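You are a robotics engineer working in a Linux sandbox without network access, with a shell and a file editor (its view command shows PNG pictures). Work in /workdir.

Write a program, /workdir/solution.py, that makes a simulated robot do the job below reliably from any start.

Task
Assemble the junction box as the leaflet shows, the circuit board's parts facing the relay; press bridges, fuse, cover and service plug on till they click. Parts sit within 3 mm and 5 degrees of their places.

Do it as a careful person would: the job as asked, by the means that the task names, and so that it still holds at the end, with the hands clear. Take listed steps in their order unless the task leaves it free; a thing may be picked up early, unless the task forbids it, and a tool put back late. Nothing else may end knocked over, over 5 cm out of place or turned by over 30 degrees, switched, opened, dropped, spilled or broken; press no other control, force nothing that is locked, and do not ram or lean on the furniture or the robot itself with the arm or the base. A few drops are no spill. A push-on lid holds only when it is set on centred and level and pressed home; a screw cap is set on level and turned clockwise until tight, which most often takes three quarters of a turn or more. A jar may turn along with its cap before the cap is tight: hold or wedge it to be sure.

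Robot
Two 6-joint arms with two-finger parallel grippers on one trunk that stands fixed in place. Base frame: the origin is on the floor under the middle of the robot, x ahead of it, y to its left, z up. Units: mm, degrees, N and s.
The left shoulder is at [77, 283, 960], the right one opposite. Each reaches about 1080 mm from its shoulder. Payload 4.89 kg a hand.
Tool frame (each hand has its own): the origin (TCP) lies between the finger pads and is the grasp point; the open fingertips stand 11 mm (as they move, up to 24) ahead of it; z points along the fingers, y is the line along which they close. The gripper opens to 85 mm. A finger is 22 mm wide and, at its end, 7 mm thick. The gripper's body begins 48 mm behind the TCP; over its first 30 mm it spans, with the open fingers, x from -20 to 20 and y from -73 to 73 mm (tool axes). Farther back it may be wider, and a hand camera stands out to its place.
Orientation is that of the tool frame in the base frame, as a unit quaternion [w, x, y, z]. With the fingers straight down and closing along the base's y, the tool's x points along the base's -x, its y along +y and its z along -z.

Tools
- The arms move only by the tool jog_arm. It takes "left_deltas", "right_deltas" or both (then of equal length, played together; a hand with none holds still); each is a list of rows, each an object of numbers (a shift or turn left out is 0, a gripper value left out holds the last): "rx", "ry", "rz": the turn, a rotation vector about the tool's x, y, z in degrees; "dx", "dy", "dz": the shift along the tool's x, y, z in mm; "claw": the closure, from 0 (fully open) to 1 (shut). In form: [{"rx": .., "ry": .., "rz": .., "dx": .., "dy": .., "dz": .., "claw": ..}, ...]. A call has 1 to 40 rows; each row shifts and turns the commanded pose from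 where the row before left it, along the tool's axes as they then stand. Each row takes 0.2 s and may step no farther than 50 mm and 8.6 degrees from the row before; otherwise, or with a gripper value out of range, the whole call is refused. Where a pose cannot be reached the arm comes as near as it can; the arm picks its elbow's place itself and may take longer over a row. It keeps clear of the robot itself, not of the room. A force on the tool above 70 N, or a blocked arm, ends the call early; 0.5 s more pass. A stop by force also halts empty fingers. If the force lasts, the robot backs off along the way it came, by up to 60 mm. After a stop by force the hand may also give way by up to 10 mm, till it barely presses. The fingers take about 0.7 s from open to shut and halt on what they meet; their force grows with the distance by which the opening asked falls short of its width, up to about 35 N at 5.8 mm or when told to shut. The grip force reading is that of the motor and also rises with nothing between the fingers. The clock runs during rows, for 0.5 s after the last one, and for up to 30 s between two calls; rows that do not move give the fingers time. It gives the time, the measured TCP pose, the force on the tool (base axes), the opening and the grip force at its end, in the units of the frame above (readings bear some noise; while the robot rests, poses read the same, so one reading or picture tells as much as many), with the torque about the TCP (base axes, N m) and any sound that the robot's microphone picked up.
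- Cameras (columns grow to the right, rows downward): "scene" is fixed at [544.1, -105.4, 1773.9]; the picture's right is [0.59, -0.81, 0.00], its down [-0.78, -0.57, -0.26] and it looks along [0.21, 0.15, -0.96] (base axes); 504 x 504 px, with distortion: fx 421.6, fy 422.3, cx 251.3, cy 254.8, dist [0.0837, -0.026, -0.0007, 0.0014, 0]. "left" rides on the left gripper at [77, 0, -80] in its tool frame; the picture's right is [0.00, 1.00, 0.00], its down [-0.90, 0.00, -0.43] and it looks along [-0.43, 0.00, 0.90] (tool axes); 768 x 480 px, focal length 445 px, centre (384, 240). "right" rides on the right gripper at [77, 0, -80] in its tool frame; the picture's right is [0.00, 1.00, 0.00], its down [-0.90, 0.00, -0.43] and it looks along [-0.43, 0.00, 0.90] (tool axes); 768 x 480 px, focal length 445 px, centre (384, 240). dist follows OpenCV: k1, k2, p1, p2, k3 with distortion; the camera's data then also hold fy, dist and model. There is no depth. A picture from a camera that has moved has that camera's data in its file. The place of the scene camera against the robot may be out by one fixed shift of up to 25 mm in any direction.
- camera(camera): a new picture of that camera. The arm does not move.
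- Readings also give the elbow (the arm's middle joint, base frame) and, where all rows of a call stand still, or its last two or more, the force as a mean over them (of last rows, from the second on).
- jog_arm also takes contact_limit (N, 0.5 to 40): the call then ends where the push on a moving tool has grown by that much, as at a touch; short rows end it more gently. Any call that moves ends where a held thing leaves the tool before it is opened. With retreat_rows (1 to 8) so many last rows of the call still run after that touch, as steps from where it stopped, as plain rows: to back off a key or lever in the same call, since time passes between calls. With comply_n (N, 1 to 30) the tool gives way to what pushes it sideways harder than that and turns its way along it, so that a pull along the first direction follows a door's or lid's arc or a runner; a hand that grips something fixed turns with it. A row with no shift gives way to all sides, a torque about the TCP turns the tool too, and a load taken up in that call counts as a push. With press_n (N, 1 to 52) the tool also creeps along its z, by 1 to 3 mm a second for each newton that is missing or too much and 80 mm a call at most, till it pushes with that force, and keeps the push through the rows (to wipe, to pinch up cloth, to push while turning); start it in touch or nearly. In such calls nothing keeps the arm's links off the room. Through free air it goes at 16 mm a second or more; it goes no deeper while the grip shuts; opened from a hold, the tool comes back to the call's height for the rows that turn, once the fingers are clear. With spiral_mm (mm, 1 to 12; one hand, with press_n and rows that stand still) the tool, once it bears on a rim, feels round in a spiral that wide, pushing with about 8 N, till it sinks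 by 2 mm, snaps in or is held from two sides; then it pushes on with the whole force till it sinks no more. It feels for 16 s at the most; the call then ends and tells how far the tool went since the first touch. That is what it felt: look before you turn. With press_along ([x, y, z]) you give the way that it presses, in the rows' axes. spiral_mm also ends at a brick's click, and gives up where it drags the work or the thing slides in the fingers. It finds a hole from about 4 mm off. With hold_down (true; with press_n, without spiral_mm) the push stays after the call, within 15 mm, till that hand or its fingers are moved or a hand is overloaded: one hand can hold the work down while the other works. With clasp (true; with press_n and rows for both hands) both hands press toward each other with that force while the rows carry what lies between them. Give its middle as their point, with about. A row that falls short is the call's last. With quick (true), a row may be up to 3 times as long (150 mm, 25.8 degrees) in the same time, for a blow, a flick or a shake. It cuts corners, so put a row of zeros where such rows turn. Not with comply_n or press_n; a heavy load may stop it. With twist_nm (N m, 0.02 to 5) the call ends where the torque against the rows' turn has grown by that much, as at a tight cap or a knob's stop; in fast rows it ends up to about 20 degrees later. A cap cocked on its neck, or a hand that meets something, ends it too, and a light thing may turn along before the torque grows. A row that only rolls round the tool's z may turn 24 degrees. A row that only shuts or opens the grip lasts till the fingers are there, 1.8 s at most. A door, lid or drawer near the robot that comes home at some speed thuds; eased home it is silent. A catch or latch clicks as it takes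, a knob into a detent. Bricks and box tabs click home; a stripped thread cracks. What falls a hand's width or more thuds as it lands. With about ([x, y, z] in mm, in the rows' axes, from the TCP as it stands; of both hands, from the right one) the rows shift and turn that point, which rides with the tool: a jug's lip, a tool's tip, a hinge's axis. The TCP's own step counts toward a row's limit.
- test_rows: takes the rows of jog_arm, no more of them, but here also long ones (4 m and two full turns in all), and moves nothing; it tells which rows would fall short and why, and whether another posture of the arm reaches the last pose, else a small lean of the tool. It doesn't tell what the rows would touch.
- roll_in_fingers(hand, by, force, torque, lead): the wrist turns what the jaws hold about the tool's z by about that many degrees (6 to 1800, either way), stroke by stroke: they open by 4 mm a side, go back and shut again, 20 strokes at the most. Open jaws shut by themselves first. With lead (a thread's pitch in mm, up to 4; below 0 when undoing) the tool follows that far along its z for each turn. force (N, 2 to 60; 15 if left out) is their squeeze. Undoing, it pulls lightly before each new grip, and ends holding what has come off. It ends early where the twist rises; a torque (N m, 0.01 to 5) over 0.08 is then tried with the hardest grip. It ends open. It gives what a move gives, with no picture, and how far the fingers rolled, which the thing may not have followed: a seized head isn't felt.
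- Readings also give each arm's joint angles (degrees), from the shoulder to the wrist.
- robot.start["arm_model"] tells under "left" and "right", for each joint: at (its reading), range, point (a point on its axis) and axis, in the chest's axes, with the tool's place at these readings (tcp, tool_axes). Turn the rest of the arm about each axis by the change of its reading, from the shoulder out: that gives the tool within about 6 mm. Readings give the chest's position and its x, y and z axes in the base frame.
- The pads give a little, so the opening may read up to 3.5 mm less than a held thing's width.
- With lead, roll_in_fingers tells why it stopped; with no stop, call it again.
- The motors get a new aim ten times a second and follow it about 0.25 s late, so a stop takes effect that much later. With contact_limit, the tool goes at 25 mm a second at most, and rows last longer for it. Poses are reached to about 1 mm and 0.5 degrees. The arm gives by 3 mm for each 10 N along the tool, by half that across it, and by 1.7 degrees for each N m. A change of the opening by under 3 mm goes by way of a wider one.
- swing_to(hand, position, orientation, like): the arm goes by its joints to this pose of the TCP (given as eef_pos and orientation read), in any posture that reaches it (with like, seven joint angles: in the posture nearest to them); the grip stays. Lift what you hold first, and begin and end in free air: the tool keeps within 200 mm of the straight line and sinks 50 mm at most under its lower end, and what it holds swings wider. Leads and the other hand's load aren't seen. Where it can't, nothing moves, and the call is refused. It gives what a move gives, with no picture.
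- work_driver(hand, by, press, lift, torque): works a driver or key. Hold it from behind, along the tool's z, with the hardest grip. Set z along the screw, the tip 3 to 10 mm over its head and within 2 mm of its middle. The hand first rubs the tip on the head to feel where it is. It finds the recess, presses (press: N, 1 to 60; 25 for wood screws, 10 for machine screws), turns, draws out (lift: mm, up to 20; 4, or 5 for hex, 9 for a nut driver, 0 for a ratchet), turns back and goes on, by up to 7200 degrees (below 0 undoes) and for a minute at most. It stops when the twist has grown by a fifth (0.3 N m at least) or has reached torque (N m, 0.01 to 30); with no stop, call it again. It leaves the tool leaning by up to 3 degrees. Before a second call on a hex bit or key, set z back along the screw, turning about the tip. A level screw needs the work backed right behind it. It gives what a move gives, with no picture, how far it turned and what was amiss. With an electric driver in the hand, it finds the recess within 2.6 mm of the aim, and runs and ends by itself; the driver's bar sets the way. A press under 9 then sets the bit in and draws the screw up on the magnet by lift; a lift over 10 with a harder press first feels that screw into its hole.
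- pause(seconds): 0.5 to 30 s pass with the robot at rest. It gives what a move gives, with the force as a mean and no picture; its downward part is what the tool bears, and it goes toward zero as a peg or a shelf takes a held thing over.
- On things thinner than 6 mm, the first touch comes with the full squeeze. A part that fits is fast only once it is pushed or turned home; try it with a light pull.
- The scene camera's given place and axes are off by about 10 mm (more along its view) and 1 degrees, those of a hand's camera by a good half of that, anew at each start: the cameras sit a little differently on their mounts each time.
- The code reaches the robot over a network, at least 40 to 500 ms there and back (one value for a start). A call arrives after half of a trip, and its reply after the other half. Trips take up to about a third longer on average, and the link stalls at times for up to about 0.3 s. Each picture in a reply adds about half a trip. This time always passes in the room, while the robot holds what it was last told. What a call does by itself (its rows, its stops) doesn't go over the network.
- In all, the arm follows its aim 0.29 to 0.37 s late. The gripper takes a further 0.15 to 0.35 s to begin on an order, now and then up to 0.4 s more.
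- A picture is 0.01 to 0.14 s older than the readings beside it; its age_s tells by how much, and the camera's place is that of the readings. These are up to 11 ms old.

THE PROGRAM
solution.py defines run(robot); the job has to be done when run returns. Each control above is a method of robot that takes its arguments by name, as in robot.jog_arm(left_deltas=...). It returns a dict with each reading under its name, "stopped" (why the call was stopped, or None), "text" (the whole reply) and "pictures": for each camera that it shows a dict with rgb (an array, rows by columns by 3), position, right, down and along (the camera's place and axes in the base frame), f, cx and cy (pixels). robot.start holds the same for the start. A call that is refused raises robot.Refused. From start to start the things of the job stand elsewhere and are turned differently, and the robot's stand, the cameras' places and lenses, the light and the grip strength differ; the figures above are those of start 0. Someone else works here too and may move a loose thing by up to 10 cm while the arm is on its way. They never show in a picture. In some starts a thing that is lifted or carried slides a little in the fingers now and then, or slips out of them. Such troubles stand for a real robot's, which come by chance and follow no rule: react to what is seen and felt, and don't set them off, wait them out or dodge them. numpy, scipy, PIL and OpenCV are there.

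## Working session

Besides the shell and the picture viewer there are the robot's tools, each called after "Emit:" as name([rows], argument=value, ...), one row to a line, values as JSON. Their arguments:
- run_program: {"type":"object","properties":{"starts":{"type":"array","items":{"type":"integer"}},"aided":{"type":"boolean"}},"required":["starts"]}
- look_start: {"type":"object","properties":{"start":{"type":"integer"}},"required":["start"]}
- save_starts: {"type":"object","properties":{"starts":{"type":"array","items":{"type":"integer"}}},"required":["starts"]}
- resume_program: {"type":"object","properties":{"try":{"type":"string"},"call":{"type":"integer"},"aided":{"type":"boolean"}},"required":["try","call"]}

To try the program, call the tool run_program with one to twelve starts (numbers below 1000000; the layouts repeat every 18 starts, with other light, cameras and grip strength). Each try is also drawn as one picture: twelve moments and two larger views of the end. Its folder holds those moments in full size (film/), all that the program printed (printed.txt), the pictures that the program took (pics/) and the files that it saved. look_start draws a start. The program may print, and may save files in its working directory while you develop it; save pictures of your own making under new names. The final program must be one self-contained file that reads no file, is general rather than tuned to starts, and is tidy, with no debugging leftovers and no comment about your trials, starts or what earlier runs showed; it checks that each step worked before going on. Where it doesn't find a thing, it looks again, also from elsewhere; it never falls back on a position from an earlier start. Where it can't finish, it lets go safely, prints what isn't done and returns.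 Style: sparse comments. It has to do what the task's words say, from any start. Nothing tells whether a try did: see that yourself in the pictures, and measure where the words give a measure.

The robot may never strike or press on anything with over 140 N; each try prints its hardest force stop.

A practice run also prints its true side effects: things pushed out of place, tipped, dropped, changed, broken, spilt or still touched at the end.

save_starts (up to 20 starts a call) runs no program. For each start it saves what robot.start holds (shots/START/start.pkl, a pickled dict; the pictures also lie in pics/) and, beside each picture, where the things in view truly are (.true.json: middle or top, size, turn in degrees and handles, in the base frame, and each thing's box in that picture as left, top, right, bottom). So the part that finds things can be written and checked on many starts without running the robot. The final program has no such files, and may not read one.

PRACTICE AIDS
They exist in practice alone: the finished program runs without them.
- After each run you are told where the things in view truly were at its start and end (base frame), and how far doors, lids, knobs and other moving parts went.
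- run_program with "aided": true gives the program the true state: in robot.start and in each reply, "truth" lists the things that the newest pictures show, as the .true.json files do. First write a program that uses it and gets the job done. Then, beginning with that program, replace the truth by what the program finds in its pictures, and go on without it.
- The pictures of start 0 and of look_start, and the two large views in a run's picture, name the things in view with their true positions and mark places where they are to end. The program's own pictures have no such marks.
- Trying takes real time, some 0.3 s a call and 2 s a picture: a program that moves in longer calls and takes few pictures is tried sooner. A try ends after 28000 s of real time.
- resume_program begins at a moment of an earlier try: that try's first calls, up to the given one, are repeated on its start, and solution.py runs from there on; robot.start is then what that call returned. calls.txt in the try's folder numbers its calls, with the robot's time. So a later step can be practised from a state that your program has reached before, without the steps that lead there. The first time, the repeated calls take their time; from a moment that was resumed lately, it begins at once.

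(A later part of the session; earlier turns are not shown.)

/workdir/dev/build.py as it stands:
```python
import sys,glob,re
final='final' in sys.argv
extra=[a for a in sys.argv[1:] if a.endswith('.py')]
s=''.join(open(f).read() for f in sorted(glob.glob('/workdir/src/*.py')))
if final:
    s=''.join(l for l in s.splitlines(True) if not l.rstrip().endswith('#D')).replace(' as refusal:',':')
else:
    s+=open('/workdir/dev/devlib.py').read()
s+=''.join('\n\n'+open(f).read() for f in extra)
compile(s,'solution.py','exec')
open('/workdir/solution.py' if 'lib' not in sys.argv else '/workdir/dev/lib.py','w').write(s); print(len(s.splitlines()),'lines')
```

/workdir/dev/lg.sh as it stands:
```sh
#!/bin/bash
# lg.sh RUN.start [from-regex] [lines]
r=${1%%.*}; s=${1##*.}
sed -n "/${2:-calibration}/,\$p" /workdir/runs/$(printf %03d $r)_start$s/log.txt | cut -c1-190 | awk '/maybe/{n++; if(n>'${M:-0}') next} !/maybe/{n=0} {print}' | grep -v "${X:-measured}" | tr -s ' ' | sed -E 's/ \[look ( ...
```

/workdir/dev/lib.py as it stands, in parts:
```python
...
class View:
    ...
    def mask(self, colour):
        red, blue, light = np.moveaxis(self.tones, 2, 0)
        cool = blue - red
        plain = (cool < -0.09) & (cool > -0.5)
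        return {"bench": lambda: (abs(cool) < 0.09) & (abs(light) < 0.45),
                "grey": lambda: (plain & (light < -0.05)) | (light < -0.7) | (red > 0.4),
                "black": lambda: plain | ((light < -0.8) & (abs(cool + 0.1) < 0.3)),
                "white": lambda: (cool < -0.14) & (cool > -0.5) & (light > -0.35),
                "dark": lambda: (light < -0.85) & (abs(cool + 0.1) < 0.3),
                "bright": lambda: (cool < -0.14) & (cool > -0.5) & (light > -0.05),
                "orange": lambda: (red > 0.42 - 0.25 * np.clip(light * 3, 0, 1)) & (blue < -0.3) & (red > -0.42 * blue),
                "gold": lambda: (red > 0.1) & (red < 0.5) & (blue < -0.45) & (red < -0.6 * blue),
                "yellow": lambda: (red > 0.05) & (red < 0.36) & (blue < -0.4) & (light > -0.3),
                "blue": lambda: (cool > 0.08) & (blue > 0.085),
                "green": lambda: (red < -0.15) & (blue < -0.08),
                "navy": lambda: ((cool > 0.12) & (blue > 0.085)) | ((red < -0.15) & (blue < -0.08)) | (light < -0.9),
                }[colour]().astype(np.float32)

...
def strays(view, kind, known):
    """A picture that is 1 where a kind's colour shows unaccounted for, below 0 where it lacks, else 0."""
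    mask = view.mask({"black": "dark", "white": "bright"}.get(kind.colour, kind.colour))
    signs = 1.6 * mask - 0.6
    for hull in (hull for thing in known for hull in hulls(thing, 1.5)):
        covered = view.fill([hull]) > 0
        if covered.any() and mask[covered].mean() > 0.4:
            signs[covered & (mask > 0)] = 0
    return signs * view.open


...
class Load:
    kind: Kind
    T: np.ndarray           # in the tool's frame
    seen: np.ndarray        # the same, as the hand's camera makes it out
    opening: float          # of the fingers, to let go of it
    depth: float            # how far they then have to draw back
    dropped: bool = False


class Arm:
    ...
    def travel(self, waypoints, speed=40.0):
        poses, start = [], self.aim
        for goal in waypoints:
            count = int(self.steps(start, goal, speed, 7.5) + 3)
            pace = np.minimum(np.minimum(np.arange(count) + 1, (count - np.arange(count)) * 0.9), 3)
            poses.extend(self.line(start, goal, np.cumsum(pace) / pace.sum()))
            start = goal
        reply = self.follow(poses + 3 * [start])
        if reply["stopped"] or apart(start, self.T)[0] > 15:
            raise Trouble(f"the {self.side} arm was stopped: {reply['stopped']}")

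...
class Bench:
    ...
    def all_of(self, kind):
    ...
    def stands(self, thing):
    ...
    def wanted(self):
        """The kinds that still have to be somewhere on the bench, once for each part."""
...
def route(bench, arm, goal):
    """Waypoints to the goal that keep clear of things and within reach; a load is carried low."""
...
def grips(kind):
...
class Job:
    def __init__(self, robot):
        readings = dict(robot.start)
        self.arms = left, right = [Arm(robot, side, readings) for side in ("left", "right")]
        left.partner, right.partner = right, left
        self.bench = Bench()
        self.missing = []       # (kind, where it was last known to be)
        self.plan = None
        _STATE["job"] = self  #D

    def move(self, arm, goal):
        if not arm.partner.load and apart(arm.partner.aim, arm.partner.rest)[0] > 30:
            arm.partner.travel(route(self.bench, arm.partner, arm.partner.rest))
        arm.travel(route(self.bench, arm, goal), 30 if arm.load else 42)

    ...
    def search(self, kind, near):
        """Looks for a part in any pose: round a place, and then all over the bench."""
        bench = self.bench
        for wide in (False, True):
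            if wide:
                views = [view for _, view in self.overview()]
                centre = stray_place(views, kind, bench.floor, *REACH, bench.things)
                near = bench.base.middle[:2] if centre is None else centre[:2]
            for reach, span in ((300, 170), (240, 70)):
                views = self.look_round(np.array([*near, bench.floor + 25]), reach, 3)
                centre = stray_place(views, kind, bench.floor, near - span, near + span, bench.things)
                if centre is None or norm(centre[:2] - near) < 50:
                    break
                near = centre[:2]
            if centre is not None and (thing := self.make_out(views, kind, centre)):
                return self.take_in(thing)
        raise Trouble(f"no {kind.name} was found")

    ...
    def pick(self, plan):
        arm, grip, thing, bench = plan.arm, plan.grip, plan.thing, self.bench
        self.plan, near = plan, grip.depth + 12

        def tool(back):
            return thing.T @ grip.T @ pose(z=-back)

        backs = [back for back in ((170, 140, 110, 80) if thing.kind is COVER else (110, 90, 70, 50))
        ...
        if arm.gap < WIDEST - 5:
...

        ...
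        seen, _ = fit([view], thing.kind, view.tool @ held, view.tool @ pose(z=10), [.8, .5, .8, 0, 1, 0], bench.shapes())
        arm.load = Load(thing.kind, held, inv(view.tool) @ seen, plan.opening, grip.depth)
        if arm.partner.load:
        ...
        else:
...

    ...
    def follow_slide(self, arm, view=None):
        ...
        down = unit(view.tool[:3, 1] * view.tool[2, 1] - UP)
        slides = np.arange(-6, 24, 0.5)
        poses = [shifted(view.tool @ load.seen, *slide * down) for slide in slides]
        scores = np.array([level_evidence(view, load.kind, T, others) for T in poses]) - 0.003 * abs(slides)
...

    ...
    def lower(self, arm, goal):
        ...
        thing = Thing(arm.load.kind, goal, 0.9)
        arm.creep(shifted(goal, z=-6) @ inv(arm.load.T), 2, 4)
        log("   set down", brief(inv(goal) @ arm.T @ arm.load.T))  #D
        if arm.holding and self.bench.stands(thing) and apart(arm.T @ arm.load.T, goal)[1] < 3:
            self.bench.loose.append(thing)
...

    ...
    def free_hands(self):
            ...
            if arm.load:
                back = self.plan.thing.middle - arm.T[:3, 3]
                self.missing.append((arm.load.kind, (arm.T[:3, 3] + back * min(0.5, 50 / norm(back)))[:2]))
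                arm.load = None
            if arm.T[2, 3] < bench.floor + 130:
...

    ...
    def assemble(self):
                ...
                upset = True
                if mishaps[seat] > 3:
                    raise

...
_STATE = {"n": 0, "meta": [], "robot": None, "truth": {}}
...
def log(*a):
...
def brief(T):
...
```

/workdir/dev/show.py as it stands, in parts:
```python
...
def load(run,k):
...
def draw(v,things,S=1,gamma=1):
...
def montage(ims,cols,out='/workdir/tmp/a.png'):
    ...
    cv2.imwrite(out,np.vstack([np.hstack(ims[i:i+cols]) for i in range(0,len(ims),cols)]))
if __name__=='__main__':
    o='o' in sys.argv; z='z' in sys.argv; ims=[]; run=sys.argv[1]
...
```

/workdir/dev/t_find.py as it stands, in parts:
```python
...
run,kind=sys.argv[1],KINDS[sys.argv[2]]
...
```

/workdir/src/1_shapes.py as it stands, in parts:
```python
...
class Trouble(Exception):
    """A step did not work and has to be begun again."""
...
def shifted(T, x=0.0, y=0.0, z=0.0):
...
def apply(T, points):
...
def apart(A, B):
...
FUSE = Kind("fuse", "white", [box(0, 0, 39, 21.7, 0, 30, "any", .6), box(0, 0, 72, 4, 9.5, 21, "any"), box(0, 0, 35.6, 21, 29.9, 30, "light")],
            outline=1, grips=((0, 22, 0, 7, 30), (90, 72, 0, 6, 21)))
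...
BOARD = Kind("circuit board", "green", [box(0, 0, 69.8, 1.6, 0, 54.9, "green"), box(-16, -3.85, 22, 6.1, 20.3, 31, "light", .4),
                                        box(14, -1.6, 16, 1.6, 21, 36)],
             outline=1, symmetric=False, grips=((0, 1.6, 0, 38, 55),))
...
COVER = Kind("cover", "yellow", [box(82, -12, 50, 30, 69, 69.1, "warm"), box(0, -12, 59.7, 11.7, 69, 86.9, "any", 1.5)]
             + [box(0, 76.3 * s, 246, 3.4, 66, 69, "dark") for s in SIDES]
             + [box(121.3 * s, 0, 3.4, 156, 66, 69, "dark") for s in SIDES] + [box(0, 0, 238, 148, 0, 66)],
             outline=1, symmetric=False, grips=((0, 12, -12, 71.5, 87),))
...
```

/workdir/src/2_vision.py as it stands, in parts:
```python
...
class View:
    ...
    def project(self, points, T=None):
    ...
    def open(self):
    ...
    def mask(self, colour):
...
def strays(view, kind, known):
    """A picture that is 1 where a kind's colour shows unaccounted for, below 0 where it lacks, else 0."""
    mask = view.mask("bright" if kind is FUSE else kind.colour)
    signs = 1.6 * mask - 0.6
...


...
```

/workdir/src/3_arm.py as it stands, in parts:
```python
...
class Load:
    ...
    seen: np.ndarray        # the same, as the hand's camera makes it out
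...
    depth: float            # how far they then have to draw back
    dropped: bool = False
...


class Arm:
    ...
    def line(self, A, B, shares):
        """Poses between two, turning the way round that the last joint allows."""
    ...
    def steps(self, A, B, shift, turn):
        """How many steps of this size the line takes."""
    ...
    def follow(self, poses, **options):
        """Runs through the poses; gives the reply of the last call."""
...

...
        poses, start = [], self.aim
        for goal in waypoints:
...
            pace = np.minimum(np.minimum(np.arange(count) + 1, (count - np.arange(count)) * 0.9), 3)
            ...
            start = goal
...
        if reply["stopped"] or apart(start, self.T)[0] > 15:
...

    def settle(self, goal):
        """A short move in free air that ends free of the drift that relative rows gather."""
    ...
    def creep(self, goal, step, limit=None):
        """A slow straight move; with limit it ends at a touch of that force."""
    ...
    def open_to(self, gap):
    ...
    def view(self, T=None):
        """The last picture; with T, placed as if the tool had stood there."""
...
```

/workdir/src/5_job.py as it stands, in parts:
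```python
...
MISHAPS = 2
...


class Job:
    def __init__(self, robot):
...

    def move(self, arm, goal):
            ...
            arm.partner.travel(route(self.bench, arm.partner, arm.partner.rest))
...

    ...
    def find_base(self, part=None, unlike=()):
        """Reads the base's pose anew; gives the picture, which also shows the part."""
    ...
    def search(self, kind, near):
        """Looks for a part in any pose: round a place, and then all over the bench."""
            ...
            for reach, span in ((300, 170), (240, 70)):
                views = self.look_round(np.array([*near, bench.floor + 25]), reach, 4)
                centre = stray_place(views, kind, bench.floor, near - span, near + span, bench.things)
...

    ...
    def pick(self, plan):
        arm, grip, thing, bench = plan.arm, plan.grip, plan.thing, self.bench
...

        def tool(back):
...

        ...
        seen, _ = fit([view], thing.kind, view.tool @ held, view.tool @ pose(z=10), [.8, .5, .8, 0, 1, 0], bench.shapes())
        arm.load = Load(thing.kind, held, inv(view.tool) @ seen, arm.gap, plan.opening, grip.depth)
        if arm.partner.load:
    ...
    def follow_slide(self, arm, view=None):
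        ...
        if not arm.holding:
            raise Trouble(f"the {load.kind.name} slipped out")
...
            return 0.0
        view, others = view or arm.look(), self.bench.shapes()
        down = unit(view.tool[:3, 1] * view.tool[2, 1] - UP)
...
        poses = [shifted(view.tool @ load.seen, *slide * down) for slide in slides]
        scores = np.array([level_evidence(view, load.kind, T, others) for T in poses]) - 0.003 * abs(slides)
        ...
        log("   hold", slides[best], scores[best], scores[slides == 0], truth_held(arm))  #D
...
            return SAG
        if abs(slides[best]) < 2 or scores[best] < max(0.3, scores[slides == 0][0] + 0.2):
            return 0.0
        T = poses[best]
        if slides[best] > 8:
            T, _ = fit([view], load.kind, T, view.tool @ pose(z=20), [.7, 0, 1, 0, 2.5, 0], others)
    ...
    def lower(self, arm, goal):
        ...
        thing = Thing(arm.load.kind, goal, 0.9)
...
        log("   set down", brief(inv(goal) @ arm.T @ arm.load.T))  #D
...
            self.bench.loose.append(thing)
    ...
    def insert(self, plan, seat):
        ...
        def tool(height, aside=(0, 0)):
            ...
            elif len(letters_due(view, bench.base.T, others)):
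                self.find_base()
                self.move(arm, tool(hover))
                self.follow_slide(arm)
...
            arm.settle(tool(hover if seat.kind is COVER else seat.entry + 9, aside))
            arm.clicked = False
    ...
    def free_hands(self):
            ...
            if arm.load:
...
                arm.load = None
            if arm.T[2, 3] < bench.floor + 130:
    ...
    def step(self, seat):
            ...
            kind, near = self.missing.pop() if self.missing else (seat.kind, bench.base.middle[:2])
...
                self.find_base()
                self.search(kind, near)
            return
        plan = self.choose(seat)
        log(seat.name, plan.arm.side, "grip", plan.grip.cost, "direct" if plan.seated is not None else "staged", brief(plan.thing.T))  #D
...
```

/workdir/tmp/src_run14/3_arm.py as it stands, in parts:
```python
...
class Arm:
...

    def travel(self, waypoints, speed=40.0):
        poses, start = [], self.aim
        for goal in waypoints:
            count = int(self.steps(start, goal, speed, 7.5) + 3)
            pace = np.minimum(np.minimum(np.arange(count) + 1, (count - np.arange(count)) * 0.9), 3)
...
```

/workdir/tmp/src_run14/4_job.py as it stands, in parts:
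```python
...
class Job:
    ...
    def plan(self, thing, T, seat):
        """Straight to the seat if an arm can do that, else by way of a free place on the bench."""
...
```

View /workdir/tmp/a.png

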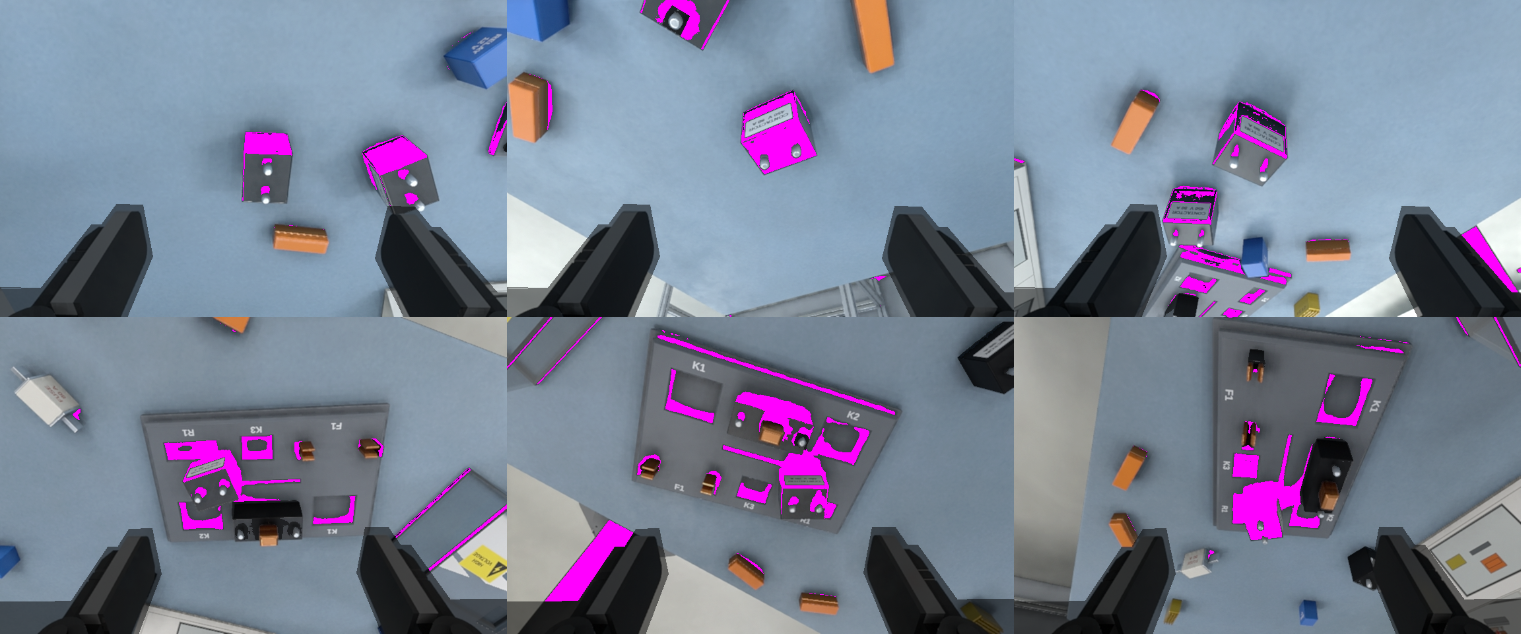

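```bash
cd /workdir
python3 - <<'EOF'
p='/workdir/src/3_arm.py'; s=open(p).read()
s=s.replace('''    opening: float          # of the fingers, to let go of it
    depth: float            # how far they then have to draw back
    dropped: bool = False
''','''    gap: float              # of the fingers, when they took it
    opening: float          # to let go of it
    depth: float            # how far they then have to draw back
    dropped: bool = False
    doubtful: bool = False  # it is no longer held as it was taken, and how is not known
''')
s=s.replace('''    def travel(self, waypoints, speed=40.0):
        poses, start = [], self.aim
        for goal in waypoints:
            count = int(self.steps(start, goal, speed, 7.5) + 3)''','''    def travel(self, waypoints, speed=42.0):
        """With a load, it stops at a light touch."""
        poses, start = [], self.aim
        for goal in waypoints:
            count = int(self.steps(start, goal, min(speed, 20) if self.load else speed, 7.5) + 3)''')
s=s.replace("reply = self.follow(poses + 3 * [start])",'reply = self.follow(poses + 3 * [start], **({"contact_limit": 3} if self.load else {}))')
open(p,'w').write(s)

p='/workdir/src/5_job.py'; s=open(p).read()
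s=s.replace("arm.travel(route(self.bench, arm, goal), 30 if arm.load else 42)","arm.travel(route(self.bench, arm, goal))")
s=s.replace("inv(view.tool) @ seen, plan.opening, grip.depth)","inv(view.tool) @ seen, arm.gap, plan.opening, grip.depth)")
s=s.replace('''        slides = np.arange(-6, 24, 0.5)
''','''        slides = np.arange(-6, 28, 0.5)
''')
s=s.replace('''        if abs(slides[best]) < 2 or scores[best] < max(0.3, scores[slides == 0][0] + 0.2):
            return 0.0
        T = poses[best]
''','''        if abs(arm.gap - load.gap) > 2.5 or (scores[best] < 0.2 and load.kind is not BOARD):
            load.T, load.doubtful = inv(view.tool) @ shifted(view.tool @ load.T, z=-SAG), True
            return SAG
        if abs(slides[best]) < 2 or scores[best] < max(0.3, scores[slides == 0][0] + 0.2):
            return 0.0
        T = poses[best]
''')
s=s.replace('''            raise Trouble(f"the {load.kind.name} slipped out")
''','''            raise Trouble(f"the {load.kind.name} slipped out")
        if load.doubtful:
            return 0.0
''')
s=s.replace("class Job:","SAG = 30.0      # how much lower a load may hang when its hold is in doubt\n\n\nclass Job:")
s=s.replace('''        arm.creep(shifted(goal, z=-6) @ inv(arm.load.T), 2, 4)
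''','''        arm.creep(shifted(goal, z=-6 - SAG * arm.load.doubtful) @ inv(arm.load.T), 2, 4)
''')
s=s.replace("if arm.holding and self.bench.stands(thing) and apart(arm.T @ arm.load.T, goal)[1] < 3:",
 "if arm.holding and not arm.load.doubtful and self.bench.stands(thing) and max(apart(arm.T @ arm.load.T, goal)) < 3:")
s=s.replace('''            arm.settle(tool(hover if seat.kind is COVER''','''            if load.doubtful:
                raise Trouble(f"the {seat.kind.name} has slid too far in the fingers")
            arm.settle(tool(hover if seat.kind is COVER''')
s=s.replace('''            self.find_base()
            self.search(kind, near)
            return
''','''            if sum(thing.score > 0.7 for thing in bench.all_of(kind)) < bench.wanted().count(kind):
                self.find_base()
                self.search(kind, near)
            return
''')
s=s.replace("np.array([*near, bench.floor + 25]), reach, 3)","np.array([*near, bench.floor + 25]), reach, 4)")
s=s.replace('''                back = self.plan.thing.middle - arm.T[:3, 3]
                self.missing.append((arm.load.kind, (arm.T[:3, 3] + back * min(0.5, 50 / norm(back)))[:2]))
''','''                self.missing.append((arm.load.kind, apply(arm.T @ arm.load.T, arm.load.kind.middle)[:2]))
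''')
s=s.replace("        self.plan = None\n","").replace("self.plan, near = plan, grip.depth + 12","near = grip.depth + 12")
open(p,'w').write(s)

p='/workdir/src/2_vision.py'; s=open(p).read()
s=s.replace('''view.mask({"black": "dark", "white": "bright"}.get(kind.colour, kind.colour))''','''view.mask("bright" if kind is FUSE else kind.colour)''')
s=s.replace('''                "dark": lambda: (light < -0.85) & (abs(cool + 0.1) < 0.3),\n''','')
open(p,'w').write(s)
EOF
cat > dev/chaos.py <<'EOF'
# practice only: lets go of loads on the way to their seats
_CHAOS = dict(kinds="contactor", times=3, late=0.55, stop="bridge at K1", mishaps=6)
exec(open("/workdir/tmp/chaos_cfg.py").read())
_travel, _insert, _step = Arm.travel, Job.insert, Job.step
_drops = Counter()


def _chaos_insert(self, plan, seat):
    _STATE["chaos"] = seat if seat.kind.name in _CHAOS["kinds"] and _drops[seat] < _CHAOS["times"] else None
    try:
        _insert(self, plan, seat)
    finally:
        _STATE["chaos"] = None


def _chaos_travel(self, waypoints, speed=42.0):
    seat = _STATE.get("chaos")
    if not (seat and self.load):
        return _travel(self, waypoints, speed)
    _drops[seat] += 1
    rng = np.random.default_rng(int(self.readings["clock"] * 10))
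    legs = list(zip([self.aim, *waypoints], waypoints))
    ends = np.cumsum([apart(*leg)[0] + 1 for leg in legs])
    at = rng.uniform(_CHAOS["late"] if not _CHAOS.get("last") else max(0, 1 - _CHAOS["last"] / ends[-1]), 1) * ends[-1]
    k = int(ends.searchsorted(at))
    _travel(self, [*waypoints[:k], self.line(*legs[k], [1 - (ends[k] - at) / (apart(*legs[k])[0] + 1)])[0]], speed)
    self.open_to(self.gap + 6)
    self.open_to(0)
    self.load.dropped = True
    log("CHAOS", seat.name, brief(inv(_STATE["job"].bench.base.T) @ self.T @ self.load.T))
    raise Trouble("dropped on purpose")


def _chaos_step(self, seat):
    if seat.name == _CHAOS["stop"] and not self.missing:
        raise SystemExit
    _step(self, seat)


Arm.travel, Job.insert, Job.step = _chaos_travel, _chaos_insert, _chaos_step
_run = run


def run(robot):
    try:
        _run(robot)
    except SystemExit:
        print("stopped as planned")
EOF
echo '_CHAOS.update(kinds="contactor", times=2, last=130, stop="bridge at K1")' > tmp/chaos_cfg.py
sed -i 's/if mishaps\[seat\] > 3:/if mishaps[seat] > MISHAPS:/; s/^SAG = 30.0 /MISHAPS = 2\nSAG = 30.0 /' src/5_job.py
python3 dev/build.py dev/chaos.py
```

```text
1951 lines
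```

Emit:
run_program(starts=[20,26,33,41], aided=true)

```text
start 20: the program ran to its end; ended at 470 s after 132 calls; force stops 0; side effects: none; picture: runs/019_start20/film.png
truly, at the start (base frame, mm): junction box base middle [659.0, 78.0, 775.0], turned -92.0 degrees; black contactor middle [629.0, -270.0, 766.0], turned 111.0 degrees; black contactor middle [632.0, -152.0, 766.0], turned 87.0 degrees; blue relay middle [462.0, 64.0, 757.0], turned 46.0 degrees; gold resistor middle [541.0, -298.0, 754.0], turned 16.0 degrees; green circuit board middle [786.0, 358.0, 771.0], turned -124.0 degrees; white fuse middle [482.0, -38.0, 755.0], turned 23.0 degrees; copper bridge middle [703.0, -189.0, 749.0], turned 59.0 degrees; copper bridge middle [482.0, -170.0, 749.0], turned 28.0 degrees; clear cover middle [568.0, 375.0, 783.0], turned -177.0 degrees; orange service plug middle [482.0, 137.0, 765.0], turned -67.0 degrees; board holder middle [790.0, 355.0, 748.0], turned -124.0 degrees; leaflet middle [936.0, -18.0, 873.0], turned -93.0 degrees
truly, at the end (base frame, mm): junction box base middle [659.0, 78.0, 775.0], turned -92.0 degrees; black contactor middle [697.0, 152.0, 774.0], turned 88.0 degrees; black contactor middle [652.0, 148.0, 786.0], turned 85.0 degrees; blue relay middle [462.0, 64.0, 757.0], turned 46.0 degrees; gold resistor middle [541.0, -298.0, 754.0], turned 16.0 degrees; green circuit board middle [786.0, 358.0, 771.0], turned -124.0 degrees; white fuse middle [482.0, -38.0, 755.0], turned 23.0 degrees; copper bridge middle [703.0, -189.0, 749.0], turned 59.0 degrees; copper bridge middle [482.0, -170.0, 749.0], turned 28.0 degrees; clear cover middle [568.0, 375.0, 783.0], turned -177.0 degrees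; orange service plug middle [482.0, 137.0, 765.0], turned -67.0 degrees
contactor K1: dropped on purpose
contactor K1: no contactor was found
contactor K1: dropped on purpose
GAVE UP dropped on purpose

start 26: the program ran to its end; ended at 380 s after 122 calls; force stops 0; side effects: none; picture: runs/019_start26/film.png
truly, at the start (base frame, mm): junction box base middle [750.0, -45.0, 775.0], turned -70.0 degrees; black contactor middle [951.0, -160.0, 766.0], turned -10.0 degrees; black contactor middle [808.0, -274.0, 766.0], turned 154.0 degrees; blue relay middle [957.0, -333.0, 757.0], turned 105.0 degrees; gold resistor middle [738.0, -453.0, 754.0], turned -88.0 degrees; green circuit board middle [929.0, 248.0, 771.0], turned -104.0 degrees; white fuse middle [726.0, -272.0, 755.0], turned 53.0 degrees; copper bridge middle [603.0, -136.0, 749.0], turned 81.0 degrees; copper bridge middle [616.0, -251.0, 749.0], turned -62.0 degrees; clear cover middle [775.0, 263.0, 783.0], turned -105.0 degrees; orange service plug middle [622.0, 275.0, 765.0], turned 30.0 degrees; board holder middle [934.0, 246.0, 748.0], turned -104.0 degrees
truly, at the end (base frame, mm): junction box base middle [750.0, -45.0, 775.0], turned -70.0 degrees; black contactor middle [921.0, -230.0, 766.0], turned -8.0 degrees; black contactor middle [721.0, -10.0, 786.0], turned 114.0 degrees; blue relay middle [957.0, -333.0, 757.0], turned 105.0 degrees; gold resistor middle [738.0, -453.0, 754.0], turned -88.0 degrees; green circuit board middle [929.0, 248.0, 771.0], turned -104.0 degrees; white fuse middle [726.0, -272.0, 755.0], turned 53.0 degrees; copper bridge middle [603.0, -136.0, 749.0], turned 81.0 degrees; copper bridge middle [616.0, -251.0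, 749.0], turned -62.0 degrees; clear cover middle [775.0, 263.0, 783.0], turned -105.0 degrees; orange service plug middle [622.0, 275.0, 765.0], turned 30.0 degrees
contactor K1: dropped on purpose
contactor K1: no contactor was found
contactor K1: the contactor is not where it was
GAVE UP the contactor is not where it was

start 33: the program ran to its end; ended at 500 s after 167 calls; force stops 0; side effects: none; picture: runs/019_start33/film.png
truly, at the start (base frame, mm): junction box base middle [751.0, 37.0, 775.0], turned -22.0 degrees; black contactor middle [876.0, -202.0, 766.0], turned 74.0 degrees; black contactor middle [767.0, -327.0, 766.0], turned -66.0 degrees; blue relay middle [639.0, -253.0, 757.0], turned 160.0 degrees; gold resistor middle [627.0, -386.0, 754.0], turned 146.0 degrees; green circuit board middle [910.0, 317.0, 771.0], turned -95.0 degrees; white fuse middle [583.0, -164.0, 755.0], turned -106.0 degrees; copper bridge middle [797.0, -170.0, 749.0], turned 144.0 degrees; copper bridge middle [696.0, -259.0, 749.0], turned 47.0 degrees; clear cover middle [711.0, 330.0, 783.0], turned 90.0 degrees; orange service plug middle [558.0, -33.0, 765.0], turned -29.0 degrees
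truly, at the end (base frame, mm): junction box base middle [751.0, 37.0, 775.0], turned -22.0 degrees; black contactor middle [876.0, -202.0, 766.0], turned 74.0 degrees; black contactor middle [729.0, 35.0, 786.0], turned 133.0 degrees; blue relay middle [639.0, -253.0, 757.0], turned 160.0 degrees; gold resistor middle [627.0, -386.0, 754.0], turned 146.0 degrees; green circuit board middle [910.0, 317.0, 771.0], turned -95.0 degrees; white fuse middle [583.0, -164.0, 755.0], turned -106.0 degrees; copper bridge middle [797.0, -170.0, 749.0], turned 144.0 degrees; copper bridge middle [696.0, -259.0, 749.0], turned 47.0 degrees; clear cover middle [711.0, 330.0, 783.0], turned 90.0 degrees; orange service plug middle [558.0, -33.0, 765.0], turned -29.0 degrees
contactor K1: dropped on purpose
contactor K1: dropped on purpose
contactor K1: no contactor was found
GAVE UP no contactor was found

start 41: the program ran to its end; ended at 454 s after 130 calls; force stops 0; side effects: jb contactor2 is still touched; picture: runs/019_start41/film.png
truly, at the start (base frame, mm): junction box base middle [710.0, 45.0, 775.0], turned -93.0 degrees; black contactor middle [562.0, 51.0, 766.0], turned 73.0 degrees; black contactor middle [843.0, 178.0, 766.0], turned -17.0 degrees; blue relay middle [644.0, -225.0, 757.0], turned 124.0 degrees; gold resistor middle [669.0, -304.0, 754.0], turned 176.0 degrees; green circuit board middle [873.0, 302.0, 771.0], turned -103.0 degrees; white fuse middle [563.0, 144.0, 755.0], turned -88.0 degrees; copper bridge middle [560.0, -180.0, 749.0], turned 149.0 degrees; copper bridge middle [564.0, -90.0, 749.0], turned 97.0 degrees; clear cover middle [751.0, 378.0, 783.0], turned -90.0 degrees; orange service plug middle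 [581.0, 394.0, 765.0], turned -179.0 degrees; board holder middle [878.0, 301.0, 748.0], turned -103.0 degrees
truly, at the end (base frame, mm): junction box base middle [710.0, 45.0, 775.0], turned -93.0 degrees; black contactor middle [584.0, 94.0, 758.0], turned 100.0 degrees; black contactor middle [422.0, 481.0, 1047.0], turned 0.0 degrees; blue relay middle [644.0, -225.0, 757.0], turned 124.0 degrees; gold resistor middle [669.0, -304.0, 754.0], turned 176.0 degrees; green circuit board middle [873.0, 302.0, 771.0], turned -103.0 degrees; white fuse middle [561.0, 144.0, 755.0], turned -100.0 degrees; copper bridge middle [560.0, -180.0, 749.0], turned 149.0 degrees; copper bridge middle [564.0, -90.0, 749.0], turned 97.0 degrees; clear cover middle [751.0, 378.0, 783.0], turned -90.0 degrees; orange service plug middle [581.0, 394.0, 765.0], turned -179.0 degrees
contactor K1: dropped on purpose
contactor K1: no contactor was found
contactor K1: dropped on purpose
GAVE UP dropped on purpose
```

```bash
cd /workdir; for s in 20 26 33 41; do echo "== $s"; dev/lg.sh 19.$s '^contactor K1' 40 | grep -E 'CHAOS|votes|made|TROUBLE' | cut -c1-170; done; python3 dev/build.py lib; cat > dev/crop.py <<'EOF'
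"""crop.py kind RUN.start:idx ... : close crops round the true things of a kind that are off their seats"""
import sys; sys.path.insert(0,'/workdir/dev')
from show import *
def truth(v,name):
    tr=v.meta['truth']; tr=tr['things'] if isinstance(tr,dict) else tr
    return [t for t in tr if name in t['name'] and 'holder' not in t['name']]
def crop(v,c,im=None,half=55,out=256):
    px,d=v.project(np.array(c,float)); s=out/(2*half*v.focal/d)
    im=draw(v,[],1,.8) if im is None else im
    return cv2.warpAffine(im,np.array([[s,0,out/2-s*px[0]],[0,s,out/2-s*px[1]]]),(out,out),flags=cv2.INTER_CUBIC)
if __name__=='__main__':
    ims=[]
    for a in sys.argv[2:]:
        run,ks=a.split(':')
        for k in ks.split(','):
            v=load(run,int(k)); axis=lambda t:np.linalg.norm(v.project(np.array(t['centre']))[0]-v.centre)
            t=min(truth(v,sys.argv[1]),key=axis); im=crop(v,t['centre']); cv2.putText(im,f'{run}:{k}',(3,14),0,.5,(0,0,255),1); ims.append(im)
    montage(ims,min(len(ims),6))
EOF
```

```text
== 20
CHAOS contactor K1 [-68.9 -9.5 57.3 179.8 0.2 -0.1]
TROUBLE dropped on purpose
#24 #25 #26 #27  votes 0.23 [492.62 159.9 870.87]
#28 #29 #30 #31  votes 1.75 [436.62 191.4 839.37]
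 made out (array([430.74, 201.69, 845.27]), array([423.9, 184.2, 826.6, 107.5, 38.1, 26.5]), np.float64(0.21441280047110142)) TRUE [([629.0, -270.0, 766.0], 111.0, 0), ([
#32 #33 #34 #35 #36 #37 #38 #39  votes 1.15 [405. 157.5 763.87]
#40 #41 #42 #43  votes 3.0 [333. 103. 790.37]
#44 #45 #46 #47  votes 3.0 [312. 110. 793.87]
 made out (array([312.82, 119.05, 838.69]), array([302.9, 126.8, 815.4, -72.1, 24.1, -15.4]), np.float64(0.11845248974429975)) TRUE [([629.0, -270.0, 766.0], 111.0, 0), (
TROUBLE no contactor was found
CHAOS contactor K1 [ -74.8 34.5 49.6 -179.8 -0.2 -0.3]
TROUBLE dropped on purpose
== 26
CHAOS contactor K1 [ -41.6 -14.6 62.3 -176.8 0.1 0.2]
TROUBLE dropped on purpose
#23 #24 #25 #26  votes 1.35 [565.99 -44.31 819.41]
#27 #28 #29 #30  votes 2.84 [523.99 -65.31 773.91]
 made out (array([513.78, -69.15, 807.76]), array([499.6, -72.5, 785.6, -40.1, 21.4, -26.1]), np.float64(0.11407139409333522)) TRUE [([951.0, -160.0, 766.0], -10.0, 0), (
#31 #32 #33 #34 #35 #36 #37 #38  votes 2.0 [502.5 135. 779.91]
#39 #40 #41 #42  votes 3.0 [444.5 140. 798.41]
#43 #44 #45 #46  votes 3.0 [427. 126. 794.91]
 made out (array([417.01, 122.03, 839.61]), array([416.8, 121.9, 813.1, 1.1, 0.6, -0.4]), np.float64(0.15571106486464562)) TRUE [([951.0, -160.0, 766.0], -10.0, 0), ([721
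TROUBLE no contactor was found
#47 #48 TROUBLE the contactor is not where it was
== 33
CHAOS contactor K1 [-49.1 -63.6 60.9 171.1 0.2 0.1]
TROUBLE dropped on purpose
#23 #24 #25 #26  votes 1.87 [663.06 -72. 766.51]
#27 #28 #29 #30  votes 1.72 [663.06 -72. 766.51]
 made out (array([662.3 , -75.37, 758.74]), array([677.4, -53.6, 758.6, 145.2, 0. , -89.6]), np.float64(0.8705113819991496)) TRUE [([876.0, -202.0, 766.0], 74.0, 0), ([66
CHAOS contactor K1 [-78.3 32.3 40.4 -0.8 -0.1 0.1]
TROUBLE dropped on purpose
#41 #42 #43 #44  votes 1.13 [531.65 108.59 826.01]
#45 #46 #47 #48  votes 2.49 [479.15 87.59 770.01]
 made out (array([465.16, 84.57, 805.71]), array([480.7, 89. , 784.7, 92.9, -9.9, -36.3]), np.float64(0.1663586525102725)) TRUE [([876.0, -202.0, 766.0], 74.0, 0), ([729.
#49 #50 #51 #52 #53 #54 #55 #56  votes 1.99 [465. 127.5 779.51]
#57 #58 #59 #60  votes 3.0 [400. 136. 798.01]
#61 #62 #63 #64  votes 3.0 [386. 136. 798.01]
 made out (array([395.11, 136.19, 839.94]), array([386. , 143.1, 816. , -69.7, 22.1, -13.4]), np.float64(0.10817841106501858)) TRUE [([876.0, -202.0, 766.0], 74.0, 0), ([
TROUBLE no contactor was found
== 41
CHAOS contactor K1 [-44.2 -69.8 59.7 173. -0. 0.1]
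TROUBLE dropped on purpose
#23 #24 #25 #26  votes 2.4 [494.47 52.66 773.09]
#27 #28 #29 #30  votes 2.92 [455.97 38.66 776.59]
 made out (array([440.34, 45.24, 813.98]), array([433.2, 41.6, 788.7, 93.1, 7.2, 16.1]), np.float64(0.14152591767327793)) TRUE [([584.0, 94.0, 758.0], 100.0, 90), ([843.0
#31 #32 #33 #34 #35 #36 #37 #38  votes 1.99 [ 465. -135. 779.09]
#39 #40 #41 #42  votes 3.0 [393. -74. 797.59]
#43 #44 #45 #46  votes 3.0 [372. -95. 790.59]
 made out (array([ 364.51, -103.84, 833.77]), array([ 357.8, -109.4, 808.7, -170.4, -16.8, 9.5]), np.float64(0.12122157647391268)) TRUE [([584.0, 94.0, 758.0], 100.0, 90)
TROUBLE no contactor was found
CHAOS contactor K1 [ -83.2 45.2 39.3 -171.4 0.1 -0.1]
TROUBLE dropped on purpose
1901 lines
```

```bash
cd /workdir && python3 dev/crop.py contactor 19.20:24,25,26,27 19.26:23,24,25,26 19.33:41,42,43,44 18.8:23,24,25 19.41:23,24,25 19.33:27,28,29 18.16:24,25,26
```

```text
(no output)
```

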